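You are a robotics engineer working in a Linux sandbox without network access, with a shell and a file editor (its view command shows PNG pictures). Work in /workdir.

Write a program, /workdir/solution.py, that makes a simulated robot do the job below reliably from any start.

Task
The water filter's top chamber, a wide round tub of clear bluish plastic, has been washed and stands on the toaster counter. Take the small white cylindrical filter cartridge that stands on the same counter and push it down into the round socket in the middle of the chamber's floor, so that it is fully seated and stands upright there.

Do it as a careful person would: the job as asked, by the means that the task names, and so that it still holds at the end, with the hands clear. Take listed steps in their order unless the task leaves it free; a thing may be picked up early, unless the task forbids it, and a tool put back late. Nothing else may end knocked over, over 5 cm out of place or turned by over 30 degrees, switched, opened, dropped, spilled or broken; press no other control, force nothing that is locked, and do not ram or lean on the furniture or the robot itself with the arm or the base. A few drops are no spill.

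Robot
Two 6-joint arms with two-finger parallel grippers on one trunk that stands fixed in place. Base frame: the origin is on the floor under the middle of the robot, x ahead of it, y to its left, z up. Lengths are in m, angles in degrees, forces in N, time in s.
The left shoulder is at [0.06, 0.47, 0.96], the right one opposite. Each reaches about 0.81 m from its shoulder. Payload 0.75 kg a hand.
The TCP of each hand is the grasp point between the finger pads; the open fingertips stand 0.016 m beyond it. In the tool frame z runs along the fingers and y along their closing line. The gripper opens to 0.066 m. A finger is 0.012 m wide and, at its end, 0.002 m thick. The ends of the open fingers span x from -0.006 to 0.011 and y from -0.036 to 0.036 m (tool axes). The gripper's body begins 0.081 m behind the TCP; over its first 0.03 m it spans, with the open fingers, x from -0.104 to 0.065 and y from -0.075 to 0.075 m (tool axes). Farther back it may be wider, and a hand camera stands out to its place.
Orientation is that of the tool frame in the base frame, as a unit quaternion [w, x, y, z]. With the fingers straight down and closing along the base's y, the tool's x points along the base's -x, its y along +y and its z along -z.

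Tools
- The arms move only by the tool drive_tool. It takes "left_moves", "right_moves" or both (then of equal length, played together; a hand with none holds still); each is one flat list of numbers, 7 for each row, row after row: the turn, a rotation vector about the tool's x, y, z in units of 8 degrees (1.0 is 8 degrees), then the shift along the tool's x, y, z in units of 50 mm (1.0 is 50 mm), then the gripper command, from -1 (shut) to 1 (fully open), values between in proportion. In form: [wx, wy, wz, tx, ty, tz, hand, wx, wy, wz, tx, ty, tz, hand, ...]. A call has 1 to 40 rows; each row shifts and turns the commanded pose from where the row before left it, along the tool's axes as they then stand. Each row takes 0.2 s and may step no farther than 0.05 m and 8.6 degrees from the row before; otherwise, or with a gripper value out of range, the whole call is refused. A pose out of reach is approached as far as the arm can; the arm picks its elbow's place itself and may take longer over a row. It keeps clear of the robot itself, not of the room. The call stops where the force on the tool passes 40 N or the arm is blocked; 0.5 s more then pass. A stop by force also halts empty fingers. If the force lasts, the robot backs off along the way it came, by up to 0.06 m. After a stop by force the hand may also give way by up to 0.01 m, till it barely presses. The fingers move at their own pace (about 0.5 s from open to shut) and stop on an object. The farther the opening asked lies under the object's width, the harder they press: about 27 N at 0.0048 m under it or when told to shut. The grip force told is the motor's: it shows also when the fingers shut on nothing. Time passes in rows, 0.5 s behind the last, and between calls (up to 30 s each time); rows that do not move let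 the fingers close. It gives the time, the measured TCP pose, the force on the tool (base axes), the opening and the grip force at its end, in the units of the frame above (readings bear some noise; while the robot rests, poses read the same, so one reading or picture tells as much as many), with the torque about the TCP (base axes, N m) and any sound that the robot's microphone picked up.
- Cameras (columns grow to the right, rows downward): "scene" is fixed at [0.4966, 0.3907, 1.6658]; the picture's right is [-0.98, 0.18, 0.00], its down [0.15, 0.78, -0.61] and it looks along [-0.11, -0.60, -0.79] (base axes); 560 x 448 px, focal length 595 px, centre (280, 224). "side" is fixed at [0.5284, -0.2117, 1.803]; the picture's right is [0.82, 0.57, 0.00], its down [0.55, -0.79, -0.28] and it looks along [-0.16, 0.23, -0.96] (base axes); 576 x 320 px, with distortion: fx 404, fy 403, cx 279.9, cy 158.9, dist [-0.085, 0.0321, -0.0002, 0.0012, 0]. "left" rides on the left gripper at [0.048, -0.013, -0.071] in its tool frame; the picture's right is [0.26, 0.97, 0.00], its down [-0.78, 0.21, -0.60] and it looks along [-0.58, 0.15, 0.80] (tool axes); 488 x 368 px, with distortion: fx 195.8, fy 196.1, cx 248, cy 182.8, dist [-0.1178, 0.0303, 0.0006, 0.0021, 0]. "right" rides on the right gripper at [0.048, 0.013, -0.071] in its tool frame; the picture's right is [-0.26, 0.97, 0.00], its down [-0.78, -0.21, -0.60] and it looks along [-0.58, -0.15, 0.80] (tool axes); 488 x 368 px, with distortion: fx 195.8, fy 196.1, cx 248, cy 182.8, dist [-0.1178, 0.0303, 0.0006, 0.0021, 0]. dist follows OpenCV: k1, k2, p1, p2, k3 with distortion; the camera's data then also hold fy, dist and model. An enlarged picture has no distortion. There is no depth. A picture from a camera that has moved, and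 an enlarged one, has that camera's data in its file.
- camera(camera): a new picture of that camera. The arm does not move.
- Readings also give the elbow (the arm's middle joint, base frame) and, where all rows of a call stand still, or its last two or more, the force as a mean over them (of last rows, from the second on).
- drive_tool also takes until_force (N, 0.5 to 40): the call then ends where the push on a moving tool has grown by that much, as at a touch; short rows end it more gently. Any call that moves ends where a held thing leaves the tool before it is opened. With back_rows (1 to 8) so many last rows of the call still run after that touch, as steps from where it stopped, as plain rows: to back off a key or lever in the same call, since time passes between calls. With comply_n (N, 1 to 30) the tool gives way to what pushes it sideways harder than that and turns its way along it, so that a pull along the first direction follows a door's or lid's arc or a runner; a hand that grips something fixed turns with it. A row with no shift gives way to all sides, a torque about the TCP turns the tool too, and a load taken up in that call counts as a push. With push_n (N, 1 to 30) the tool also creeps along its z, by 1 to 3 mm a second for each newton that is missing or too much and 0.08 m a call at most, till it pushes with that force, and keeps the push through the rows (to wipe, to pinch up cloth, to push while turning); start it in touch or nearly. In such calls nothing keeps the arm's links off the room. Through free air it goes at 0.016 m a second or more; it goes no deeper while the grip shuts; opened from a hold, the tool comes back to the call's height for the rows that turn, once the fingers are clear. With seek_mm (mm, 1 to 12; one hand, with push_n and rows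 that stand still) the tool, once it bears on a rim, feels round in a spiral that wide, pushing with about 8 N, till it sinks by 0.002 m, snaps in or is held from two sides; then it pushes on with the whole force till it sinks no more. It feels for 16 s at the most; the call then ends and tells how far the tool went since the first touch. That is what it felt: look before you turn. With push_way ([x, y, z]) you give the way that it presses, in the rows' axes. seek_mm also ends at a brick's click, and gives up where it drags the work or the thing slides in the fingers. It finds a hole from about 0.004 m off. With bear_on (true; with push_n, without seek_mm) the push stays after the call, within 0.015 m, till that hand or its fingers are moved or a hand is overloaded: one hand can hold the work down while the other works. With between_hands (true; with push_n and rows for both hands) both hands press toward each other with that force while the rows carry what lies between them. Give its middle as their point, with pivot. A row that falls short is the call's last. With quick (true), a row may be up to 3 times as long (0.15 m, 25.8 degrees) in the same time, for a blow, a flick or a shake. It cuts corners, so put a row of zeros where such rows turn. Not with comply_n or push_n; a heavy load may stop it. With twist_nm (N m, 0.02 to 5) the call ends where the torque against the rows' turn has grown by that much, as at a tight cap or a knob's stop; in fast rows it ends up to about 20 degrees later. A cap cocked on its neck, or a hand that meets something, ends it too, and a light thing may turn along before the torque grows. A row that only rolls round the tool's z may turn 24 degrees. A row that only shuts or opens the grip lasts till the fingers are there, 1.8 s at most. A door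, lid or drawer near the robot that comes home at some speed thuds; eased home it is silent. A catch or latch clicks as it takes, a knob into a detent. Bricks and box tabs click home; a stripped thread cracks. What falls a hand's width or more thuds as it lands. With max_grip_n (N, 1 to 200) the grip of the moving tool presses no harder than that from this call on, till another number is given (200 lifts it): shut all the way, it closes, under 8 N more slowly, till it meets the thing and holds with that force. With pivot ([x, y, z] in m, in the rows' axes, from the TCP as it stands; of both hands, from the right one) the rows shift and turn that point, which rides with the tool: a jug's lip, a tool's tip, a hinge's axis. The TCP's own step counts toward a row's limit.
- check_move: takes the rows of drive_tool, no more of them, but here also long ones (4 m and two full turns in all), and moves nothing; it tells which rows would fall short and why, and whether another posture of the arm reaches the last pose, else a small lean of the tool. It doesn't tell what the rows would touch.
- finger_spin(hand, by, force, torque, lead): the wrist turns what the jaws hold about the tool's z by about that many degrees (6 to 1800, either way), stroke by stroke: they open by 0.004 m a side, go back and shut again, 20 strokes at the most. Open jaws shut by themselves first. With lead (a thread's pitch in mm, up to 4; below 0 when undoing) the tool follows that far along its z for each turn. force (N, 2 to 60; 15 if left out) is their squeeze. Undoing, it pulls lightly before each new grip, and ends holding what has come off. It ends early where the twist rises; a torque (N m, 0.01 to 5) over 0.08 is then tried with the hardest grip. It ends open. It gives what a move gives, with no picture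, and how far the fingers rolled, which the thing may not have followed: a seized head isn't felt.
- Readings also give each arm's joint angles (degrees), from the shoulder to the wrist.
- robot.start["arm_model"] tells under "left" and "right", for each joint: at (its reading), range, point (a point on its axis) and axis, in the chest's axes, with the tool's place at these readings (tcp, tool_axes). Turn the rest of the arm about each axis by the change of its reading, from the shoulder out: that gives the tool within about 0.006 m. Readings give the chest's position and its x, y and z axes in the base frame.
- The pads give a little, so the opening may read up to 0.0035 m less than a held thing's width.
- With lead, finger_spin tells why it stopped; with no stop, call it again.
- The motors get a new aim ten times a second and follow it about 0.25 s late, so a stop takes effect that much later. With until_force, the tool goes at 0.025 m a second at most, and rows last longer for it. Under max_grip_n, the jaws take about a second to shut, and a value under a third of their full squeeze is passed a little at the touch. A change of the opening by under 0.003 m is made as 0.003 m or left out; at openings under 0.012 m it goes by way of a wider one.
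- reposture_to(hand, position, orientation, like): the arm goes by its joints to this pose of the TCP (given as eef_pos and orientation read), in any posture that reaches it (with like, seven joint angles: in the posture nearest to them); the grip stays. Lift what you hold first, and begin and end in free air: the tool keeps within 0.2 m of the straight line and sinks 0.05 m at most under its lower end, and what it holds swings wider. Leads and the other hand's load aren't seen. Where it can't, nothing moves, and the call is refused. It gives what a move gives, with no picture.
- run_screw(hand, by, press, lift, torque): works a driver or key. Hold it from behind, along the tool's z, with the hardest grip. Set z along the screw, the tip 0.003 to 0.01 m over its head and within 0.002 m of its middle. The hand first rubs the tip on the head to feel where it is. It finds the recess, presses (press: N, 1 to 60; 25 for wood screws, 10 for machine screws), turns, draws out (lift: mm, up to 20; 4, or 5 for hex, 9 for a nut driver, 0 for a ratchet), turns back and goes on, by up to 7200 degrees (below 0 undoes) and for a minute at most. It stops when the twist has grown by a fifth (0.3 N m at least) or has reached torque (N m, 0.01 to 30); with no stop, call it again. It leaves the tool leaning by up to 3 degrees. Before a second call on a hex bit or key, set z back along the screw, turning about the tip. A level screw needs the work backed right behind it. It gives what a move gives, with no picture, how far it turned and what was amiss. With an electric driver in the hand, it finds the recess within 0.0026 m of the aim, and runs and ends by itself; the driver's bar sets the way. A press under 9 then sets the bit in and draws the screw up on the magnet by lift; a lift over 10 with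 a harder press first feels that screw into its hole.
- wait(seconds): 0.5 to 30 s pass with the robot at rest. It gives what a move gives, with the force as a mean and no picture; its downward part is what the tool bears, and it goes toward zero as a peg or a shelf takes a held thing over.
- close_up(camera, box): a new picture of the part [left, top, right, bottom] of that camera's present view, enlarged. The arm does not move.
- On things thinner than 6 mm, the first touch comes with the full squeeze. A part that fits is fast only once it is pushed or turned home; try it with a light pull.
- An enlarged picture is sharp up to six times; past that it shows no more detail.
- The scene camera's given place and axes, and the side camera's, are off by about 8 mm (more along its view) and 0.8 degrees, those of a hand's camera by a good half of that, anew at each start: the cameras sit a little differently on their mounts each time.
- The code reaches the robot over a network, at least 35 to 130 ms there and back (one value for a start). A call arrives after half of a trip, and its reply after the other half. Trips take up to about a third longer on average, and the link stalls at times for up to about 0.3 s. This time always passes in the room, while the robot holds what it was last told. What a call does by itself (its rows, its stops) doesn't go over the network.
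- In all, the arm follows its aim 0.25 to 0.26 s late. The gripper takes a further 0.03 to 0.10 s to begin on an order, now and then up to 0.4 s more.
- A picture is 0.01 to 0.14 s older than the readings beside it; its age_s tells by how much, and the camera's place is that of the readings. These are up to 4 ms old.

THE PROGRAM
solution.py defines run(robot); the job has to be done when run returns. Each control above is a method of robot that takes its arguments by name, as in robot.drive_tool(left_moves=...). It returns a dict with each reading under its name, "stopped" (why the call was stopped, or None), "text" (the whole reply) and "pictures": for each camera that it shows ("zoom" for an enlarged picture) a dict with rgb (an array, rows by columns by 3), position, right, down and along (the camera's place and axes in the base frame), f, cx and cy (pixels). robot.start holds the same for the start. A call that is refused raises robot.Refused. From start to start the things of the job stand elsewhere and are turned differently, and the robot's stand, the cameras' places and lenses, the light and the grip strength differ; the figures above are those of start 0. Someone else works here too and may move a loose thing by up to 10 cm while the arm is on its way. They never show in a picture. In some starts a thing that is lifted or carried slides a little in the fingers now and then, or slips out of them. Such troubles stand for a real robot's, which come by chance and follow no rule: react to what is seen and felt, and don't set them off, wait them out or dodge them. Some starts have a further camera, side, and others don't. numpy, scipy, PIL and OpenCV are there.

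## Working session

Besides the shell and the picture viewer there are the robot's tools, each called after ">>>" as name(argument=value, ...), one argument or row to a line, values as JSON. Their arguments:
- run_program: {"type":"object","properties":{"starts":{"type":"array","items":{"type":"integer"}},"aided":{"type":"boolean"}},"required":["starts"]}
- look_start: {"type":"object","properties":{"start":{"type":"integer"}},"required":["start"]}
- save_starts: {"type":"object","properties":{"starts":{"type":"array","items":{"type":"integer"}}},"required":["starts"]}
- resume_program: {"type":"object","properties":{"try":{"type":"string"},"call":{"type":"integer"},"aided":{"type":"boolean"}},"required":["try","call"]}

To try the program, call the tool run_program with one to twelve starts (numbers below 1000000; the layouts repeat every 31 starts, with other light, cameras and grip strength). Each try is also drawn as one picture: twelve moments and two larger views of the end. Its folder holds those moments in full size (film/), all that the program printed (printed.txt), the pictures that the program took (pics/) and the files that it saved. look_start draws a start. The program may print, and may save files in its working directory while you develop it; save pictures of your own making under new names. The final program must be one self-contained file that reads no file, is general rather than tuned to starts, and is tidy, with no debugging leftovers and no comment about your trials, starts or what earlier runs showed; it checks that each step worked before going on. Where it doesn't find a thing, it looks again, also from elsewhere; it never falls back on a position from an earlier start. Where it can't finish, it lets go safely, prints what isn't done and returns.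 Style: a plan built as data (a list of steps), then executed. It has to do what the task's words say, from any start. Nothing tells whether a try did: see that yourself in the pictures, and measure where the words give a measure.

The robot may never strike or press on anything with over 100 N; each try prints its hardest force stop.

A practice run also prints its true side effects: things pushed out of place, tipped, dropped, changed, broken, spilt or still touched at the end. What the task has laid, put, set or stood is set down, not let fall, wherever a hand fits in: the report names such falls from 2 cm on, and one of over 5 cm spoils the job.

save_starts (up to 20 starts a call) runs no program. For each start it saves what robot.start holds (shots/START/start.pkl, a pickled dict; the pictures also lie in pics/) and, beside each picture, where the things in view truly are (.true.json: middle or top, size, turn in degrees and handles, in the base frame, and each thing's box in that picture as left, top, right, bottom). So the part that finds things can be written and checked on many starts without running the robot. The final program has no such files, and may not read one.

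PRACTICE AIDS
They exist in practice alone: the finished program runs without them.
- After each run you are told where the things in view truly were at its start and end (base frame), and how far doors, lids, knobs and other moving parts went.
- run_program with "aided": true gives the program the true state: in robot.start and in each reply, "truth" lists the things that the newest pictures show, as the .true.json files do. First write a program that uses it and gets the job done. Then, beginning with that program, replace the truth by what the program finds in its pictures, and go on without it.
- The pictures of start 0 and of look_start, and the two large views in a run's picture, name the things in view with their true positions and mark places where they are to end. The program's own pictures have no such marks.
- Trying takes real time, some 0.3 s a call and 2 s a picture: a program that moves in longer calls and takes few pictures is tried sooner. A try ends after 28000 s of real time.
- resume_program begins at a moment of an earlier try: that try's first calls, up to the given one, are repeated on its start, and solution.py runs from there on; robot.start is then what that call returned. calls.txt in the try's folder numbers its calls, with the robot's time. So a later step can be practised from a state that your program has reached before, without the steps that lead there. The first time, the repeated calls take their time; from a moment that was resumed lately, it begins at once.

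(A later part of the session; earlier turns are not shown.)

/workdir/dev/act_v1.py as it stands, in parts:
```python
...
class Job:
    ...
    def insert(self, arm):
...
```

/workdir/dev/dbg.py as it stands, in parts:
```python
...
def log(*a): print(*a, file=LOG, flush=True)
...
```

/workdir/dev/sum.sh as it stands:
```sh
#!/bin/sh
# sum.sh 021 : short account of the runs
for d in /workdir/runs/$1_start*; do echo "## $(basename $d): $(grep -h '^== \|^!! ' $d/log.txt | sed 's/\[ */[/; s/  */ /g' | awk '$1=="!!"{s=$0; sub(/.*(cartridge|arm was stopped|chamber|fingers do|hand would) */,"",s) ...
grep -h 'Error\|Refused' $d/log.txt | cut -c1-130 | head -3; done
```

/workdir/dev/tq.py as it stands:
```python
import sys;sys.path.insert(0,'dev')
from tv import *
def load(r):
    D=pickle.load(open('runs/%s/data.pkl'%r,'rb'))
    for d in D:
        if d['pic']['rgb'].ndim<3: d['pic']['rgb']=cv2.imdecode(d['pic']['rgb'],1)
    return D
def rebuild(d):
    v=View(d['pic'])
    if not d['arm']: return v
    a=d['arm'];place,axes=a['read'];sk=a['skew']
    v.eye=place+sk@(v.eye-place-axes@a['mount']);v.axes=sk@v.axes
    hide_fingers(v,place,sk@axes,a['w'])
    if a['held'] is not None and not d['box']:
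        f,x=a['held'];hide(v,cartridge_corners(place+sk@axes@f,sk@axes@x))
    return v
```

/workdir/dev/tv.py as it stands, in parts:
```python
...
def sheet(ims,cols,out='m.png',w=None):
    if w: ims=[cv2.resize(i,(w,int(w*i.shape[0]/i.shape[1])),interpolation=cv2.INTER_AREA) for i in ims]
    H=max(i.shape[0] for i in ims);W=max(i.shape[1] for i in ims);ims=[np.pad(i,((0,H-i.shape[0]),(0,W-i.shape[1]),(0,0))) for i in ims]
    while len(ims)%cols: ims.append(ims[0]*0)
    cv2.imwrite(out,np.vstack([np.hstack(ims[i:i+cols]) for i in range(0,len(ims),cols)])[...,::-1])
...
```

```bash
cd /workdir; dev/sum.sh 026 | cut -c1-330 | uniq -c
```

```text
      1 ## 026_start14: surve {r [37.3 -26.7 35. ]} fetchin lift ---- surve {r [28.4 -21.4 39.6] h35} turning lift turn_ put_d surve {r [305.3 36.7 26. ]} turning put_d surve {r [307.8 35.6 27.6] h35} turning surve {r [309. 35. 28.3] h35} turning put_d surve {r [312.1 33.4 30.2] h35} turning lift surve {l [12.8 12.4 54.6] h42} socket_ l
      1 !! SETBACK /lift/see_held the cartridge is not seen in the fingers
      1 !! SETBACK /lift the right arm was stopped: stopped in row 2 (right hand): the held thing left the tool; the commanded pose is now
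      1 !! SETBACK /lift/see_held the cartridge is not seen in the fingers
      1 !! SETBACK /turn_lying the right arm was stopped: stopped in row 1 (right hand): the held thing left the tool; the commanded pose 
      1   drive r n2 t433.4 [544.5 -84.  962.2] [308.3  36.1  26.9] D568 F [15.5, 7.4, 4.6] w0.0 stopped in row 2 (right hand): the held thing left the tool; 
      1 !! SETBACK /lift the right arm was stopped: stopped in row 2 (right hand): the held thing left the tool; the commanded pose is now the measured one
      1   drive r n2 t591.4 [546.7 -76.1 962. ] [308.6  35.5  30.7] D562 F [11.5, 5.6, 4.0] w0.0 stopped in row 2 (right hand): the held thing left the tool; 
      1   drive r n1 t670.1 [545.4 -86.5 992.6] [303.8  37.1  26.6] D576 F [1.8, 0.5, 0.4] w0.0 stopped in row 1 (right hand): the held thing left the tool; t
      1 !! SETBACK /turn_lying the right arm was stopped: stopped in row 1 (right hand): the held thing left the tool; the commanded pose is now the measured 
      1 ## 026_start2: surve {r [21.1 -15.8 41. ]} fetchin lift ---- surve surve surve surve surve surve surve surve surve surve surve surve  t=1040.2
      1 !! SETBACK /pick the right arm was stopped: stopped in row 3 (right hand): the force on the tool passed its limit at 40 N (the rea
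      1 !! SETBACK /pick the right arm was stopped: stopped in row 4 (right hand): the force on the tool passed its limit at 40 N (the rea
      1 !! SETBACK /pick the right arm was stopped: stopped in row 4 (right hand): the force on the tool passed its limit at 45 N (the rea
      1 !! SETBACK /pick the right arm was stopped: stopped in row 4 (right hand): the force on the tool passed its limit at 40 N (the rea
      1 !! SETBACK /pick the right arm was stopped: stopped in row 2 (right hand): the force on the tool passed its limit at 40 N (the rea
      1 !! SETBACK /pick the right arm was stopped: stopped in row 4 (right hand): the force on the tool passed its limit at 45 N (the rea
      1 !! SETBACK /pick the right arm was stopped: stopped in row 4 (right hand): the force on the tool passed its limit at 48 N (the rea
      5 !! SETBACK /pick the right arm was stopped: stopped in row 4 (right hand): the force on the tool passed its limit at 40 N (the rea
      1   drive r n4 t120.6 [ 664.  -231.8  992.8] [313.   29.8  40.7] D559 F [-4.2, -1.9, 2.8] w64.0 stopped in row 3 (right hand): the force on the tool pas
      1 !! SETBACK /pick the right arm was stopped: stopped in row 3 (right hand): the force on the tool passed its limit at 40 N (the readings are from after
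      1   drive r n4 t232.7 [ 658.6 -254.4 1015.3] [315.6  35.4  35.4] D572 F [10.2, -0.7, 6.8] w63.8 stopped in row 4 (right hand): the force on the tool pas
      1 !! SETBACK /pick the right arm was stopped: stopped in row 4 (right hand): the force on the tool passed its limit at 40 N (the readings are from after
      1   drive r n4 t296.1 [ 659.7 -254.1 1016.6] [316.5  34.7  35.9] D571 F [2.7, -1.9, 5.2] w63.4 stopped in row 4 (right hand): the force on the tool pass
      1 !! SETBACK /pick the right arm was stopped: stopped in row 4 (right hand): the force on the tool passed its limit at 45 N (the readings are from after
      1   drive r n4 t355.9 [ 658.7 -253.9 1016.9] [315.9  35.2  35.4] D572 F [11.2, 0.3, 7.3] w64.0 stopped in row 4 (right hand): the force on the tool pass
      1 !! SETBACK /pick the right arm was stopped: stopped in row 4 (right hand): the force on the tool passed its limit at 40 N (the readings are from after
      1   drive r n4 t463.9 [ 663.8 -233.7  996.3] [313.4  30.   40.6] D560 F [8.9, -0.5, 6.8] w64.0 stopped in row 2 (right hand): the force on the tool pass
      1 !! SETBACK /pick the right arm was stopped: stopped in row 2 (right hand): the force on the tool passed its limit at 40 N (the readings are from after
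      1   drive r n4 t525.6 [ 658.6 -254.7 1015.5] [315.7  35.5  35.5] D572 F [11.2, -0.9, 8.7] w63.8 stopped in row 4 (right hand): the force on the tool pas
      1 !! SETBACK /pick the right arm was stopped: stopped in row 4 (right hand): the force on the tool passed its limit at 45 N (the readings are from after
      1   drive r n4 t587.4 [ 659.3 -253.  1011.2] [316.7  35.   35.5] D571 F [7.0, -2.6, 6.6] w61.8 stopped in row 4 (right hand): the force on the tool pass
      1 !! SETBACK /pick the right arm was stopped: stopped in row 4 (right hand): the force on the tool passed its limit at 48 N (the readings are from after
      1   drive r n4 t651.2 [ 658.7 -252.4 1014.2] [315.7  35.2  35.8] D571 F [8.8, -1.0, 6.5] w63.8 stopped in row 4 (right hand): the force on the tool pass
      1 !! SETBACK /pick the right arm was stopped: stopped in row 4 (right hand): the force on the tool passed its limit at 40 N (the readings are from after
      1   drive r n4 t766.3 [ 663.8 -237.2 1000.6] [313.3  30.1  40.4] D561 F [6.4, -1.1, 6.2] w63.8 stopped in row 4 (right hand): the force on the tool pass
      1 !! SETBACK /pick the right arm was stopped: stopped in row 4 (right hand): the force on the tool passed its limit at 40 N (the readings are from after
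      1   drive r n4 t832.0 [ 658.3 -252.8 1014.9] [316.1  34.9  35.7] D571 F [0.5, -1.0, 3.4] w64.0 stopped in row 4 (right hand): the force on the tool pass
      1 !! SETBACK /pick the right arm was stopped: stopped in row 4 (right hand): the force on the tool passed its limit at 40 N (the readings are from after
      1   drive r n4 t947.4 [ 663.9 -233.3  997.7] [313.6  29.8  40.9] D559 F [5.3, -0.1, 5.0] w64.2 stopped in row 4 (right hand): the force on the tool pass
      1 !! SETBACK /pick the right arm was stopped: stopped in row 4 (right hand): the force on the tool passed its limit at 40 N (the readings are from after
      1   drive r n4 t1035.9 [ 658.8 -253.1 1014.2] [316.3  34.9  36. ] D570 F [12.1, -1.0, 7.5] w64.0 stopped in row 4 (right hand): the force on the tool pa
      1 !! SETBACK /pick the right arm was stopped: stopped in row 4 (right hand): the force on the tool passed its limit at 40 N (the readings are from after
      1 ## 026_start3: surve surve {r [37. -26.5 35.2] h35} fetchin lift surve {r [29. -21.4 38.5] h35} fetchin lift ---- surve surve surve surve surve surve surve surve surve surve surve surve  t=747.4
      1 !! SETBACK /pick the cartridge is not where it was seen
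      1 !! SETBACK  the right arm was stopped: stopped in row 5 (right hand): the held thing left the tool; the commanded pose is now the 
      1 !! SETBACK /pick the right arm was stopped: stopped in row 4 (right hand): the force on the tool passed its limit at 46 N (the rea
      1 !! SETBACK /pick the right arm was stopped: stopped in row 4 (right hand): the force on the tool passed its limit at 42 N (the rea
      1 !! SETBACK /pick the right arm was stopped: stopped in row 4 (right hand): the force on the tool passed its limit at 49 N (the rea
      1 !! SETBACK /pick the right arm was stopped: stopped in row 4 (right hand): the force on the tool passed its limit at 47 N (the rea
      1 !! SETBACK /pick the right arm was stopped: stopped in row 4 (right hand): the force on the tool passed its limit at 43 N (the rea
      1 !! SETBACK /pick the right arm was stopped: stopped in row 4 (right hand): the force on the tool passed its limit at 45 N (the rea
      1 !! SETBACK /pick the right arm was stopped: stopped in row 4 (right hand): the force on the tool passed its limit at 52 N (the rea
      2 !! SETBACK /pick the right arm was stopped: stopped in row 4 (right hand): the force on the tool passed its limit at 47 N (the rea
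      1 !! SETBACK /pick the right arm was stopped: stopped in row 4 (right hand): the force on the tool passed its limit at 41 N (the rea
      1 !! SETBACK /pick the right arm was stopped: stopped in row 4 (right hand): the force on the tool passed its limit at 49 N (the rea
      1 !! SETBACK /pick the right arm was stopped: stopped in row 4 (right hand): the force on the tool passed its limit at 52 N (the rea
      1   drive r n8 t71.6 [ 514.8 -197.3 1010.2] [ 24.5 -17.8  40.8] D451 F [-2.0, -1.6, -1.4] w0.0 stopped in row 5 (right hand): the held thing left the to
      1 !! SETBACK  the right arm was stopped: stopped in row 5 (right hand): the held thing left the tool; the commanded pose is now the measured one
      1   drive r n4 t175.2 [ 665.4 -216.4 1006.7] [329.5  26.4  42.2] D563 F [12.5, 0.2, 8.2] w65.1 stopped in row 4 (right hand): the force on the tool pass
      1 !! SETBACK /pick the right arm was stopped: stopped in row 4 (right hand): the force on the tool passed its limit at 46 N (the readings are from after
      1   drive r n4 t224.0 [ 665.4 -219.7 1009.6] [329.4  26.3  42.2] D562 F [12.1, 0.2, 7.7] w65.1 stopped in row 4 (right hand): the force on the tool pass
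      1 !! SETBACK /pick the right arm was stopped: stopped in row 4 (right hand): the force on the tool passed its limit at 42 N (the readings are from after
      1   drive r n4 t271.9 [ 665.6 -219.6 1010.6] [329.5  26.3  41.8] D564 F [12.6, 0.7, 9.9] w64.8 stopped in row 4 (right hand): the force on the tool pass
      1 !! SETBACK /pick the right arm was stopped: stopped in row 4 (right hand): the force on the tool passed its limit at 49 N (the readings are from after
      1   drive r n4 t320.3 [ 665.8 -218.9 1010.3] [329.8  26.   41.9] D564 F [6.1, -0.7, 8.8] w64.5 stopped in row 4 (right hand): the force on the tool pass
      1 !! SETBACK /pick the right arm was stopped: stopped in row 4 (right hand): the force on the tool passed its limit at 47 N (the readings are from after
      1   drive r n4 t369.0 [ 665.4 -219.  1008.3] [329.3  26.3  42.2] D562 F [10.6, -0.1, 7.5] w64.8 stopped in row 4 (right hand): the force on the tool pas
      1 !! SETBACK /pick the right arm was stopped: stopped in row 4 (right hand): the force on the tool passed its limit at 43 N (the readings are from after
      1   drive r n4 t447.2 [ 665.3 -218.  1008.5] [329.5  26.2  42.1] D563 F [12.8, 0.7, 8.7] w65.1 stopped in row 4 (right hand): the force on the tool pass
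      1 !! SETBACK /pick the right arm was stopped: stopped in row 4 (right hand): the force on the tool passed its limit at 45 N (the readings are from after
      1   drive r n4 t497.3 [ 665.5 -216.6 1007.6] [329.7  26.2  41.9] D564 F [11.8, 0.7, 8.7] w64.8 stopped in row 4 (right hand): the force on the tool pass
      1 !! SETBACK /pick the right arm was stopped: stopped in row 4 (right hand): the force on the tool passed its limit at 52 N (the readings are from after
      1   drive r n4 t547.2 [ 666.  -219.9 1010.4] [329.6  26.6  41.7] D564 F [6.9, -1.0, 6.8] w64.2 stopped in row 4 (right hand): the force on the tool pass
      1 !! SETBACK /pick the right arm was stopped: stopped in row 4 (right hand): the force on the tool passed its limit at 47 N (the readings are from after
      1   drive r n4 t596.0 [ 665.8 -218.9 1009.2] [330.1  26.1  42.1] D563 F [8.8, 0.0, 8.6] w64.8 stopped in row 4 (right hand): the force on the tool passe
      1 !! SETBACK /pick the right arm was stopped: stopped in row 4 (right hand): the force on the tool passed its limit at 47 N (the readings are from after
      1   drive r n4 t644.5 [ 665.3 -216.8 1007.9] [329.6  26.   42.1] D563 F [13.3, 0.3, 9.2] w65.1 stopped in row 4 (right hand): the force on the tool pass
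      1 !! SETBACK /pick the right arm was stopped: stopped in row 4 (right hand): the force on the tool passed its limit at 41 N (the readings are from after
      1   drive r n4 t693.3 [ 665.6 -220.3 1011.5] [329.   26.6  41.8] D565 F [10.0, 0.3, 8.1] w64.8 stopped in row 4 (right hand): the force on the tool pass
      1 !! SETBACK /pick the right arm was stopped: stopped in row 4 (right hand): the force on the tool passed its limit at 49 N (the readings are from after
      1   drive r n4 t742.6 [ 665.5 -219.5 1010. ] [329.7  26.4  41.7] D564 F [11.2, 1.4, 9.1] w64.8 stopped in row 4 (right hand): the force on the tool pass
      1 !! SETBACK /pick the right arm was stopped: stopped in row 4 (right hand): the force on the tool passed its limit at 52 N (the readings are from after
      1 ## 026_start7: surve {r [29.2 -21.5 38.4] h35} fetchin lift ---- surve put_d surve {r [343.7 2.8 9.6] h35} turning lift turn_ put_d surve {r [20.4 -15.3 41.2] h35} standin lift stand put_d surve {r [33.2 -24.6 37.7] h40} socket_ lift lift put_d surve {r [33.2 -24.7 37.6] h40} socket_ lift lift IN {r [13.2 -10.9 46.7] h67} hold_ 
      1 !! SETBACK /pick/close_on/see_held the cartridge is not seen in the fingers
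      1 !! SETBACK  the cartridge has slid in the fingers
```

```bash
cd /workdir; cat > dev/sum.sh <<'E'
#!/bin/sh
# sum.sh 021 : short account of the runs
for d in /workdir/runs/$1_start*; do echo "## $(basename $d): $(grep -h '^== \|^!! ' $d/log.txt | sed 's/\[ */[/; s/  */ /g' | awk '$1=="!!"{s=$0; sub(/.*(cartridge|arm was stopped|chamber|fingers do|hand would) */,"",s); sub(/.*hand\): the /,"",s); printf "!(%s) ", substr(s,1,18); next} $2=="grasp"{printf "{%s %.0f %s} ", substr($3,1,1),substr($4,2),$NF; next} $3=="pick"{printf "%s ", substr($7,1,7); next} {printf "%s ", substr($3,1,5)}' | sed 's/sight //g; s/withd //g; s/let_g //g; s/surve //g; s/carry enter lower/IN/g; s/hold_ press inspe/PRESS/' | cut -c1-420) t=$(grep -h '^== done' $d/log.txt | tail -1 | awk '{print $5}')"
grep -h 'Error\|Refused' $d/log.txt | cut -c1-130 | head -3; done
E
ls runs/026_start3 runs/026_start3/film | head -30; python3 - <<'E'
import sys;sys.path.insert(0,'dev')
from tq import *
ims=[]
for r,t0 in (('026_start3',176),('026_start2',121)):
    D=load(r)
    a=[i for i,d in enumerate(D) if d['time']<t0 and d['cam']=='right'][-1]
    b=[i for i,d in enumerate(D) if d['time']<t0 and d['cam']=='right' and not d['box']][-1]
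    c=[i for i,d in enumerate(D) if d['time']>t0 and d['cam']=='scene' and not d['box']][0]
    ims+=[D[i]['pic']['rgb'] for i in (b,a,c)]
sheet(ims,3,w=520)
E
```

```text
runs/026_start3:
calls.txt
data.pkl
film
film.png
log.txt
pics
printed.txt
solution.py

runs/026_start3/film:
00_0s.png
01_30s.png
02_64s.png
03_111s.png
04_167s.png
05_229s.png
06_325s.png
07_415s.png
08_503s.png
09_601s.png
10_686s.png
11_750s.png
```

View /workdir/m.png

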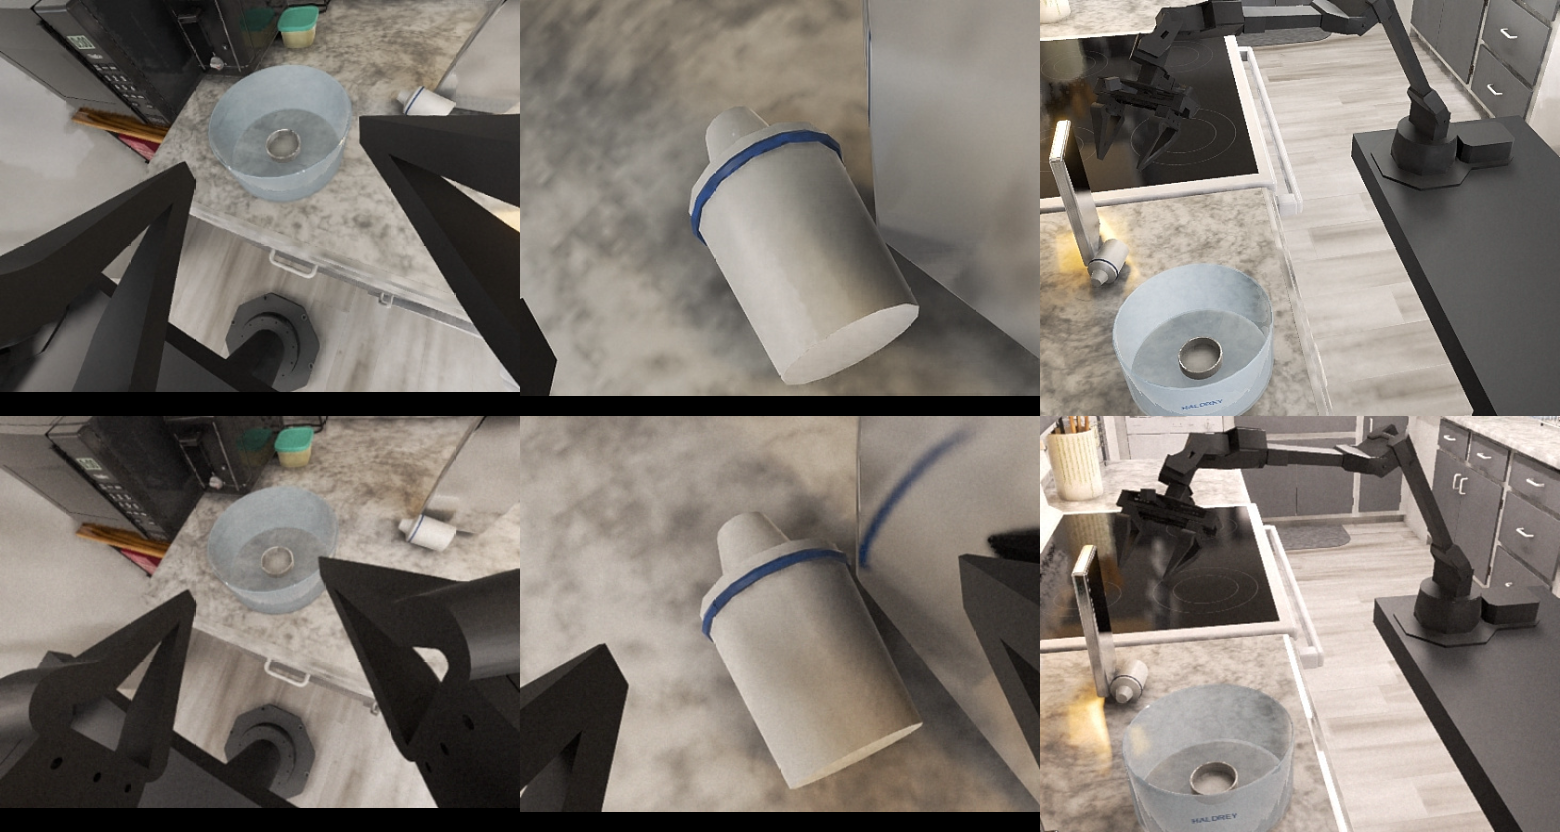

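```bash
cd /workdir; ls; ls dev; wc -l dev/vis.py dev/act.py dev/dbg.py; cat dev/build.sh; cat dev/sum.sh; cat dev/dbg.py
```

```text
dev
m.png
m2.png
m_right.png
m_scene.png
m_side.png
pics
runs
shots
solution.py
start0
summ.py
act.py
act_v1.py
act_v2.py
act_v3.py
base.py
bias.py
build.sh
cal.py
collect.py
dbg.py
exp1.py
exp2.py
exp3.py
exp4.py
exp5.py
exp6.py
exp7.py
exp8.py
fr.py
last.py
lg.sh
meas.py
mont.py
prof.py
prof2.py
prof3.py
reach.py
sim.py
sl.py
sum.sh
t1.py
t2.py
tf.py
tf2.py
tf3.py
tl.py
tq.py
ts.py
tt.py
tv.py
tw.py
vis.py
vis_v3.py
  353 dev/vis.py
  835 dev/act.py
   80 dev/dbg.py
 1268 total
#!/bin/sh
# build.sh [python statements to append before the wrapper]
cd /workdir; { cat dev/vis.py dev/act.py; echo; echo "$1"; cat dev/dbg.py; } > solution.py; python3 -c "import ast;ast.parse(open('solution.py').read())"
#!/bin/sh
# sum.sh 021 : short account of the runs
for d in /workdir/runs/$1_start*; do echo "## $(basename $d): $(grep -h '^== \|^!! ' $d/log.txt | sed 's/\[ */[/; s/  */ /g' | awk '$1=="!!"{s=$0; sub(/.*(cartridge|arm was stopped|chamber|fingers do|hand would) */,"",s); sub(/.*hand\): the /,"",s); printf "!(%s) ", substr(s,1,18); next} $2=="grasp"{printf "{%s %.0f %s} ", substr($3,1,1),substr($4,2),$NF; next} $3=="pick"{printf "%s ", substr($7,1,7); next} {printf "%s ", substr($3,1,5)}' | sed 's/sight //g; s/withd //g; s/let_g //g; s/surve //g; s/carry enter lower/IN/g; s/hold_ press inspe/PRESS/' | cut -c1-420) t=$(grep -h '^== done' $d/log.txt | tail -1 | awk '{print $5}')"
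grep -h 'Error\|Refused' $d/log.txt | cut -c1-130 | head -3; done


# ---- development wrapper
import pickle, traceback
np.set_printoptions(precision=1, suppress=True, linewidth=220)
DATA = []
LOG = open('log.txt', 'w')
def log(*a): print(*a, file=LOG, flush=True)
STATE = {'truth': {}, 'job': None, 'tag': ''}
class Spy:
    def __init__(s, robot): s.r = robot; s.start = robot.start; s.Refused = robot.Refused
    def __getattr__(s, name):
        def call(**kw):
            r = getattr(s.r, name)(**kw)
            t = r.get('truth') or []
            if isinstance(t, dict): t = t.get('things', [])
            for x in t: STATE['truth'][x['name']] = x
            if name in ('camera', 'close_up'):
                j = STATE['job']; arm = [a for a in getattr(j, 'arms', []) if a.side == kw['camera']]
                DATA.append(dict(tag=STATE['tag'], cam=kw['camera'], box=kw.get('box'), pic=list(r['pictures'].values())[0], truth=t, time=j.reply['time'],
                    arm=arm and dict(read=arm[0].reading(), skew=arm[0].skew, mount=arm[0].mount, w=arm[0].opening, held=arm[0].held), tub=getattr(j, 'tub', None), cart=getattr(j, 'foot', None), axis=getattr(j, 'axis', None)))
            return r
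        return call
def wrap(cls, name, after):
    f = getattr(cls, name)
    def g(self, *a, **k):
        old = STATE['tag']; STATE['tag'] = (old + '/' + name) if cls is Job else old
        try: out = f(self, *a, **k)
        finally: STATE['tag'] = old
        after(self, out, *a, **k); return out
    setattr(cls, name, g)
def tr(name):
    x = STATE['truth'].get(name)
    return np.array(x['centre']) * 1e3 if x else np.zeros(3), x['tilt'] if x else -1
def trs():
    c, t = tr('new filter cartridge'); k, _ = tr('filter top chamber')
    return 'TRUE c %s tilt %s c-k %s' % (c, t, c - k + [0, 0, 45 - 37])
def d_drive(a, out, rows, **k):
    r = a.job.reply
    log('  drive %s n%d t%.1f' % (a.side[0], len(rows), r['time']), a.place * 1e3, a.angles(a.place, a.axes), 'D%.0f' % (1e3 * a.stretch(a.place, a.axes)), 'F', r[a.side + '_contact_force'], 'w%.1f' % (a.opening * 1e3), 'q', np.round(r[a.side + '_joint angles'])[4:], out or '', [l for l in r['text'].split('\n') if re.search('sound|hear|click|thud|microph', l)] or '', k or '')
wrap(Arm, 'drive', d_drive)
def d_fing(a, o):
    if getattr(a, '_q', None) != a.mount_quality: log('  fingers', a.mount * 1e3, '%.2f' % a.mount_quality)
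    a._q = a.mount_quality
wrap(Arm, 'find_fingers', d_fing)
LAST = {}
def spyfit(name):
    f = globals()[name]
    def g(*a, **k):
        out = f(*a, **k); LAST[name] = out
        if DATA: DATA[-1].setdefault('fits', []).append((name, out.place, out.axes, out.share(), a[0].eye, a[0].axes))
        return out
    globals()[name] = g
spyfit('fit_tub'); spyfit('fit_cartridge')
def shares(n): f = LAST[n]; return '#%d ' % (len(DATA) - 1) + ' '.join('%s%.2f' % (k[:2], f.share(k)) for k in dict.fromkeys(f.names)) + ' all%.2f' % f.share()
sk = lambda a: Rotation.from_matrix(a.skew).as_rotvec(degrees=True)[:2]
wrap(Job, 'see_tub', lambda j, o, a, *x: log('see_tub', o and j.tub * 1e3, sk(a), shares('fit_tub'), 'TRUE', tr('filter top chamber')[0]))
wrap(Job, 'see_cartridge', lambda j, o, a, *x, **k: log('see_cart', o is not None and j.foot * 1e3, o is not None and np.degrees(o.up[:2] if stands(o.up) else [np.arctan2(o.up[1], o.up[0]), o.up[2], 9]), sk(a), shares('fit_cartridge'), trs()))
def d_held(j, o, a, *x, **k):
    foot, axis = a.held; d = PAD - foot; h = d @ axis
    log('held h%.1f' % (h * 1e3), (d - h * axis) * 1e3, 'lean %.1f roll %.1f' % (np.degrees(np.arctan2(axis[0], -axis[2])), np.degrees(axis[1])), shares('fit_cartridge'), 'n%d' % len(LAST['fit_cartridge'].hits), trs())
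wrap(Job, 'see_held', d_held)
wrap(Job, 'track_tub', lambda j, o, a: log('track foot', a.held and (a.held_pose()[0] - j.tub) * 1e3, 'tub', j.tub * 1e3, sk(a), 'gap %.1f' % (1e3 * headroom(a.place, a.axes, j.tub, a.opening)), shares('fit_tub'), trs()))
wrap(Job, 'look_from_room', lambda j, o: log('room', j.tub is not None and j.tub * 1e3, j.foot is not None and j.foot * 1e3))
for n in 'survey sight_tub pick lift carry_to_tub enter_tub lower_into_socket let_go hold_knob press put_down carry_low turn_lying withdraw inspect stand_up'.split():
    if hasattr(Job, n): wrap(Job, n, lambda j, o, *a, n=n: log('== done', n, 't', j.reply['time'], *[getattr(x, 'side', getattr(x, '__name__', x)) for x in a]))
wrap(Job, 'close_on', lambda j, o, a, ax, h: log('== grasp', a.side, a.angles(a.place, ax), 'h%.0f' % (h * 1e3)))
_si = Setback.__init__
def si(self, *a): log('!! SETBACK', STATE['tag'], *a); _si(self, *a)
Setback.__init__ = si
_init = Job.__init__
def init(self, robot): STATE['job'] = self; _init(self, robot)
Job.__init__ = init
_run = run
def run(robot):
    try: _run(Spy(robot))
    except Exception: log(traceback.format_exc()); print(traceback.format_exc()[-100:])
    finally:
        for d in DATA: d['pic'] = dict(d['pic'], rgb=cv2.imencode('.jpg', d['pic']['rgb'], [cv2.IMWRITE_JPEG_QUALITY, 95, cv2.IMWRITE_JPEG_SAMPLING_FACTOR, cv2.IMWRITE_JPEG_SAMPLING_FACTOR_444])[1])
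        pickle.dump(DATA, open('data.pkl', 'wb'))
```

```bash
cd /workdir; cat dev/vis.py
```

```text
import itertools
import re
from collections import namedtuple
from functools import lru_cache, partial

import cv2
import numpy as np
from scipy.spatial.transform import Rotation

UP = np.array([0.0, 0.0, 1.0])

# Cartridge: (radius, height) of its foot, seal, shoulder, knob base and knob top.
PROFILE = np.array([[0.0197, 0.0], [0.0228, 0.0508], [0.0214, 0.0557],
                    [0.0116, 0.0607], [0.0077, 0.075]])
SEAL = PROFILE[1, 1]
FACETS = 14
# Finger: (x, distance outward from its pad, z) in the tool frame.
FINGER = np.array([[-0.0225, 0.0057, -0.040], [-0.0019, 0.0, 0.0165], [0.0082, 0.0, 0.0165],
                   [0.0082, 0.0012, 0.0165], [0.019, 0.027, -0.040]])


def turn(vector):
    return Rotation.from_rotvec(vector).as_matrix()


def yaw(degrees):
    return turn(np.radians(degrees) * UP)


def stands(axis):
    return axis[2] > 0.7


def unit(v):
    return v / np.maximum(np.linalg.norm(v, axis=-1, keepdims=True), 1e-12)


def circle(radius, height, angles):
    return np.stack(np.broadcast_arrays(radius * np.cos(angles), radius * np.sin(angles), height), -1)


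class View:
    """A picture with its camera, and the part of it that the fingers leave free."""

    def __init__(self, picture):
        self.rgb = picture['rgb']
        self.eye = np.array(picture['position'], float)
        self.axes = np.column_stack([picture[k] for k in ('right', 'down', 'along')])
        self.focal = np.array([picture['f'], picture.get('fy', picture['f'])])
        self.middle = np.array([picture['cx'], picture['cy']]) - 0.5
        self.dist = picture.get('dist', np.zeros(5))
        self.log = cv2.GaussianBlur(np.log(self.rgb.astype(np.float32) + 25), (0, 0), 0.9)
        self.free = np.ones(self.rgb.shape[:2], np.float32)

    def project(self, points):
        local = (points - self.eye) @ self.axes
        x, y = np.moveaxis(local[..., :2] / np.maximum(local[..., 2:], 1e-3), -1, 0)
        k1, k2, p1, p2, k3 = self.dist
        r2 = np.minimum(x * x + y * y, 4)
        scale = 1 + r2 * (k1 + r2 * (k2 + r2 * k3))
        bent = [x * scale + 2 * p1 * x * y + p2 * (r2 + 2 * x * x),
                y * scale + 2 * p2 * x * y + p1 * (r2 + 2 * y * y)]
        return self.middle + self.focal * np.stack(bent, -1)

    def ray(self, pixels):
        lens = np.array([[self.focal[0], 0, self.middle[0]], [0, self.focal[1], self.middle[1]], [0, 0, 1]])
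        flat = cv2.undistortPoints(np.reshape(pixels, (-1, 1, 2)).astype(float), lens, np.array(self.dist, float))[:, 0]
        return unit(np.column_stack([flat, np.ones(len(flat))]) @ self.axes.T)


def sample(image, pixels, border=cv2.BORDER_CONSTANT):
    grid = np.clip(pixels, -1e4, 1e4).astype(np.float32).reshape(-1, pixels.shape[-2], 2)
    parts = [cv2.remap(image, grid[i:i + 30000], None, cv2.INTER_LINEAR, borderMode=border)
             for i in range(0, len(grid), 30000)]
    return np.concatenate(parts).reshape(pixels.shape[:-1] + image.shape[2:])


class Edges:
    """Points on the edges of a model, in its own frame.

    tint is the change of colour from inside to outside, or zero where any change counts."""

    def __init__(self):
        self.parts = []

    def add(self, name, starts, ends, inside, tint=(0, 0, 0), weight=1.0, steps=3):
        share = (np.arange(steps)[:, None, None] + 0.5) / steps
        points = (starts + share * (ends - starts)).reshape(-1, 3)
        count = len(points)
        self.parts.append((points, np.tile(unit(ends - starts), (steps, 1)),
                           np.broadcast_to(inside, (steps, len(starts), 3)).reshape(-1, 3),
                           np.tile(np.array(tint, float), (count, 1)), np.full(count, weight), np.full(count, name)))

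    def seen(self, test=None):
        columns = [np.concatenate(column) for column in zip(*self.parts)]
        keep = test(columns[0], columns[5]) if test else slice(None)
        self.points, self.tangent, self.inside, self.tint, self.weight, self.name = (c[keep] for c in columns)
        return self


def cartridge_edges(eye):
    """The edges of the cartridge that show from eye (given in its frame)."""
    angles = np.arange(FACETS) * 2 * np.pi / FACETS
    rings = [circle(radius, height, angles) for radius, height in PROFILE]
    edges = Edges()
    for level, name, tint, weight in ((0, 'foot', (0, 0, 0), 0.7), (1, 'seal', (1, 0.5, 0), 1.0),
                                      (2, 'shoulder', (0, 0, 0), 0.7), (3, 'neck', (0, 0, 0), 0.5),
                                      (4, 'knob', (0, 0, 0), 1.0)):
        edges.add(name, rings[level], np.roll(rings[level], -1, 0), PROFILE[level, 1] * UP, tint, weight)
    under_seal = circle(PROFILE[2, 0], SEAL - 0.002, angles)
    for low, high in ((rings[0], under_seal), (rings[3], rings[4])):
        facing = np.sum(np.cross(np.roll(low, -1, 0) - low, high - low) * (eye - low), 1) > 0
        outline = facing != np.roll(facing, 1)
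        if outline.any():
            edges.add('side', low[outline], high[outline], high[0, 2] * UP, weight=0.7, steps=6)

    def unhidden(points, names):
        path = points[:, None] + np.geomspace(0.002, 0.08, 30)[:, None] * unit(eye - points)[:, None]
        width = np.interp(path[..., 2], [0, 0.049, *PROFILE[1:, 1]], [PROFILE[0, 0], PROFILE[2, 0], *PROFILE[1:, 0]], 0, 0)
        clear = ~(np.hypot(path[..., 0], path[..., 1]) < 0.972 * width).any(1)
        far_side = np.sum(unit(points[:, :2]) * unit(eye - points)[:, :2], 1) < -0.22 * unit(eye - points)[:, 2]
        return clear & ((names != 'shoulder') | far_side) & ((names != 'seal') | ~far_side)

    return edges.seen(unhidden)


def match_edges(view, edges, place, axes, reach):
    """Looks across each model edge for the picture's edge: its pixel, the normal and a strength."""
    pixels = view.project(place + edges.points @ axes.T)
    along = unit(view.project(place + (edges.points + 1e-4 * edges.tangent) @ axes.T) - pixels)
    normal = along[:, ::-1] * [1, -1]
    normal *= np.where(np.sum(normal * (pixels - view.project(place + edges.inside @ axes.T)), 1) < 0, -1, 1)[:, None]
    steps = np.arange(-int(reach) - 2, int(reach) + 3)
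    line = pixels[:, None] + steps[:, None] * normal[:, None]
    colours = np.mean([sample(view.log, line + k * along[:, None], cv2.BORDER_REPLICATE) for k in (-1.5, 0, 1.5)], 0)
    change = (colours[:, 2:] - colours[:, :-2]) / 2
    signed = np.einsum('nsc,nc->ns', change, unit(edges.tint))
    response = np.where(edges.tint.any(1)[:, None], np.maximum(signed, 0), np.linalg.norm(change, axis=2))
    free = sample(view.free, line) > 0.99
    left, mid, right = response[:, :-2], response[:, 1:-1], response[:, 2:]
    peak = (mid >= left) & (mid > right) & free[:, 2:-2]
    best = np.argmax(peak * np.sqrt(mid) * np.exp(-0.5 * (steps[2:-2] / reach) ** 2), 1)
    left, mid, right, peak = (a[np.arange(len(best)), best] for a in (left, mid, right, peak))
    offset = steps[2:-2][best] + 0.5 * (left - right) / np.minimum(left - 2 * mid + right, -1e-9) * peak
    shown = free[:, len(steps) // 2]
    return pixels + offset[:, None] * normal, normal, mid * peak * shown, shown


class Fit:
    """The pose of a model that best lays its edges on those of a picture.

    spread is how far the pose may be from the guess: three lengths and three angles (degrees) about pivot."""

    def __init__(self, view, model, place, axes, spread, reaches, pivot=np.zeros(3)):
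        spread = np.r_[spread[:3], np.radians(spread[3:])]
        centre = place + axes @ pivot

        def posed(x):
            turned = turn(x[3:] * spread[3:]) @ axes
            return centre + x[:3] * spread[:3] - turned @ pivot, turned

        def misfit(x):
            place, axes = posed(x)
            return np.sum((view.project(place + edges.points @ axes.T) - found) * normal, 1)

        x = np.zeros(6)
        for reach in reaches:
            self.place, self.axes = posed(x)
            edges = model((view.eye - self.place) @ self.axes)
            found, normal, strength, shown = match_edges(view, edges, self.place, self.axes, reach)
            trust = edges.weight * np.minimum(strength / 0.03, 1)
            for _ in range(4):
                error = misfit(x)
                slope = np.column_stack([(misfit(x + 1e-3 * e) - error) / 1e-3 for e in np.eye(6)])
                weight = trust / (1 + (error / (0.35 * reach)) ** 2) / (0.5 * reach) ** 2
                x -= np.linalg.solve((slope.T * weight) @ slope + np.eye(6), (slope.T * weight) @ error + x)
        self.place, self.axes = posed(x)
        self.up = self.axes[:, 2]
        self.names = edges.name[shown]
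        self.hits = ((np.abs(misfit(x)) < 0.6 * reaches[-1]) & (strength > 0.012))[shown]
        self.debug = (edges, found, normal, strength, shown, misfit(x))

    def share(self, *names):
        """The share of the named edges' visible points that lie on an edge of the picture."""
        chosen = np.isin(self.names, names) if names else np.ones(len(self.names), bool)
        return self.hits[chosen].sum() / max(chosen.sum(), 10)


def seal_image(view, width):
    """Bright where a thin dark blue line of about that width (px) runs."""
    size = 2 * int(np.ceil(width + 1.5)) + 1
    kernel = cv2.getStructuringElement(cv2.MORPH_ELLIPSE, (size, size))
    blue = cv2.morphologyEx(view.log[..., 2] - view.log[..., 0], cv2.MORPH_TOPHAT, kernel)
    dark = cv2.morphologyEx(view.log[..., 0], cv2.MORPH_BLACKHAT, kernel)
    return np.sqrt(np.clip(np.minimum(2 * blue, dark) - 0.05, 0, 0.5)) * view.free


def seal_guesses(view, middles, directions, count):
    """The middles and axes, of those given, that best fit the cartridge's blue seal."""
    scale = view.focal[0] / np.median(np.linalg.norm(middles - view.eye, axis=1))
    image = cv2.GaussianBlur(seal_image(view, 0.003 * scale), (0, 0), 0.0007 * scale)
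    nearby = sample(cv2.blur(image, (int(0.05 * scale),) * 2), view.project(middles[:, None]))[:, 0]
    middles = middles[np.argsort(-nearby)[:25000]]
    scores = []
    for axis in directions:
        axes = tipping(UP, axis)
        bearing = np.arctan2(*((view.eye - middles) @ axes)[:, 1::-1].T)
        ring = circle(1, 0, bearing[:, None] + np.radians(np.linspace(-85, 85, 18))) @ axes.T
        on, within, beyond = (sample(image, view.project(middles[:, None] + radius * ring + along * axis))
                              for radius, along in ((0.022, 0), (0.016, 0.002), (0.029, -0.002)))
        scores.append(np.mean(on - 0.5 * (within + beyond), 1))
    scores, guesses = np.array(scores), []
    for _ in range(count):
        direction, best = np.unravel_index(np.argmax(scores), scores.shape)
        guesses.append((middles[best], directions[direction]))
        scores[:, np.linalg.norm(middles - middles[best], axis=1) < 0.03] = -1
    return guesses


def grid(middle, spans, steps):
    lines = [np.arange(-round(s / d), round(s / d) + 1) * d for s, d in zip(spans, steps)]
    return middle + np.stack(np.meshgrid(*lines), -1).reshape(-1, 3)


def tipping(start, end):
    """The least turn that takes the direction start to end."""
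    return turn(unit(np.cross(start, end)) * np.arccos(np.clip(start @ end, -1, 1)))


def fit_cartridge(view, guesses, tilt=5.0):
    """The best fit from these guesses (foot, axis)."""
    def refine(place, axes):
        scale = view.focal[0] / np.linalg.norm(place + SEAL * axes[:, 2] - view.eye)
        reaches = np.maximum(scale * np.array([0.003, 0.002, 0.0012, 0.0008, 0.0005]), 2)
        return Fit(view, cartridge_edges, place, axes, [0.01, 0.01, 0.01, tilt, tilt, 15], reaches, SEAL * UP)

    best = max((refine(place, tipping(UP, up)) for place, up in guesses), key=Fit.share)
    spins = np.arange(3) * 2 * np.pi / FACETS / 3
    return max([best] + [refine(best.place, best.axes @ turn(spin * UP)) for spin in spins], key=Fit.share)


def match_cartridge(view, seal, axis, span, depth):
    """The cartridge, standing or lying as the axis does, with its seal within span and depth of a place."""
    directions = [axis] if stands(axis) else [yaw(angle) @ axis for angle in range(-24, 25, 6)]
    guesses = [(seal, axis)]
    for level in np.arange(-depth, depth + 1e-6, 0.008):
        (middle, direction), = seal_guesses(view, grid(seal + level * UP, [span, span, 0], [0.0015] * 3), directions, 1)
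        guesses += [(middle, yaw(angle) @ direction) for angle in ((0,) if stands(axis) else (0, 180))]
    fit = fit_cartridge(view, [(middle - SEAL * direction, direction) for middle, direction in guesses])
    body = view.project(fit.place + np.linspace(0.005, 0.065, 13)[:, None] * fit.up)
    shades = sample(view.rgb, body).min(1)[sample(view.free, body) > 0.99]
    white = len(shades) and np.median(shades) > 75
    sure = white and fit.share() > 0.65 and fit.share() + 0.5 * fit.share('seal') > 0.95
    return fit if sure and abs(np.arccos(fit.up[2]) - np.arccos(axis[2])) < np.radians(12) else None


def finger_corners(opening, side):
    return FINGER * [1, side, 1] + [0, side * opening / 2, 0]


def finger_edges(opening):
    """The outline of both fingers as the hand's camera sees it, in the tool frame."""
    edges = Edges()
    for side in (-1, 1):
        corners = finger_corners(opening, side)
        inside = np.array([0.003, side * (opening / 2 + 0.001), 0.0])
        for start, end, steps in ((1, 0, 24), (1, 2, 8), (3, 4, 24)):
            edges.add('finger', corners[[start]], corners[[end]], inside, (1, 1, 1), steps=steps)
    return edges.seen()


def fit_fingers(view, place, axes, opening):
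    """The tool's pose as the picture shows it, near the pose that was read."""
    edges = finger_edges(opening)
    scale = view.focal[0] / 0.1
    sight = tipping(UP, unit(place - view.eye))
    shifts = place + grid(np.zeros(3), [0.014, 0.014, 0.03], [0.0012, 0.0012, 0.002]) @ sight.T
    bright = cv2.GaussianBlur(np.minimum(view.log.mean(2), np.log(130)), (0, 0), 0.0005 * scale)
    across = unit(np.cross(edges.tangent, edges.points - (view.eye - place) @ axes))
    across *= np.sign(np.sum(across * (edges.points - edges.inside), 1))[:, None]
    outside, inside = (sample(bright, view.project(shifts[:, None] + (edges.points + k * across) @ axes.T), cv2.BORDER_REPLICATE)
                       for k in (0.0012, -0.0012))
    guess = shifts[np.argmax(np.mean(outside - inside, 1))]
    return Fit(view, lambda eye: edges, guess, axes, [0.005] * 3 + [0.6] * 3,
               np.maximum(scale * np.array([0.002, 0.001, 0.0005]), 2), (view.eye - guess) @ axes)


# Chamber: (radius, height) of its base, floor, socket (inside and outside) and rim.
TUB = {'base': (0.0945, 0.0), 'floor': (0.0918, 0.001), 'bore': (0.0254, 0.021), 'socket': (0.029, 0.021),
       'rim': (0.096, 0.090)}


def hide(view, corners):
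    """Marks the convex hull of the corners as covered."""
    outline = cv2.convexHull(np.clip(view.project(corners), -5e3, 5e3).astype(np.int32))
    cv2.fillConvexPoly(view.free, outline, 0)
    cv2.polylines(view.free, [outline], True, 0, 5)


def hide_fingers(view, place, axes, opening):
    for side in (-1, 1):
        corners = finger_corners(opening, side)
        root = np.array([[-0.031, 0.008, -0.062], [0.020, 0.037, -0.062], [0.024, 0.007, -0.040], [0.024, 0.029, -0.040],
                         [-0.031, 0.008, -0.08], [0.005, 0.037, -0.08]])
        root = root * [1, side, 1] + [0, side * opening / 2, 0]
        hide(view, place + np.vstack([corners, root[:2]]) @ axes.T)
        hide(view, place + root @ axes.T)
    hide(view, place + np.array([[x, y, z] for x, z in ((-0.021, -0.068), (-0.021, -0.09)) for y in (-0.06, 0, 0.06)]) @ axes.T)


def cartridge_corners(foot, axis):
    angles = np.arange(FACETS) * 2 * np.pi / FACETS
    return foot + np.vstack([circle(radius, height, angles) for radius, height in PROFILE]) @ tipping(UP, axis).T


def tub_edges(eye):
    """The edges of the chamber that show from eye (given in its frame)."""
    angles = np.arange(96) * 2 * np.pi / 96
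    edges = Edges()
    for name, tint, weight, every in (('rim', (-1, 0, 1), 1, 1), ('base', (0, 0, 0), 0.5, 1), ('floor', (0, 0, 0), 1, 1),
                                      ('socket', (-1, -1, -1), 1, 3), ('bore', (1, 1, 1), 1, 3)):
        ring = circle(*TUB[name], angles[::every])
        across = 1e-4 * np.cross(UP, ring)
        edges.add(name, ring - across, ring + across, TUB[name][1] * UP, -np.array(tint) if name == 'rim' else tint, weight, 1)

    def unhidden(points, names):
        radius, height = TUB['rim']
        beyond = unit(points[:, :2]) @ eye[:2] - radius
        at_rim = points + (eye - points) * ((height - points[:, 2:]) / (eye[2] - points[:, 2:]))
        through_top = np.hypot(*at_rim[:, :2].T) < radius - 0.012
        return np.select([names == 'rim', names == 'base'], [beyond < -0.005, beyond > 0.03], through_top)

    return edges.seen(unhidden)


def tub_guess(view, places):
    """The place (of the base) whose outline best parts blue from not blue, with its score."""
    scale = view.focal[0] / np.median(np.linalg.norm(places - view.eye, axis=1))
    blue = cv2.GaussianBlur(view.log[..., 2] - view.log[..., 0], (0, 0), min(0.002 * scale, 2))
    angles = np.arange(40) * 2 * np.pi / 40
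    radius, height = TUB['rim']
    facing = (view.eye - places) @ circle(1, 0, angles).T > radius
    within, beyond = (view.project(places[:, None] + circle(radius * k, height * ~facing, angles)) for k in (0.92, 1.06))
    shown = (sample(view.free, within) > 0.99) & (sample(view.free, beyond) > 0.99)
    step = np.clip(sample(blue, within) - sample(blue, beyond), -0.12, 0.12) * shown
    score = step.sum(1) / np.sqrt(len(angles) * np.maximum(shown.sum(1), 12)) / 0.12
    return score.max(), places[np.argmax(score)]


def fit_tub(view, place, up=UP, tilt=4.0, reach=0.008):
    scale = view.focal[0] / np.linalg.norm(place + 0.05 * UP - view.eye)
    reaches = np.maximum(scale * np.geomspace(reach, 0.002, 6), 2)
    return Fit(view, tub_edges, place, turn(np.cross(UP, up)), [0.015] * 3 + [tilt, tilt, 1], reaches, TUB['rim'][1] * UP)
```

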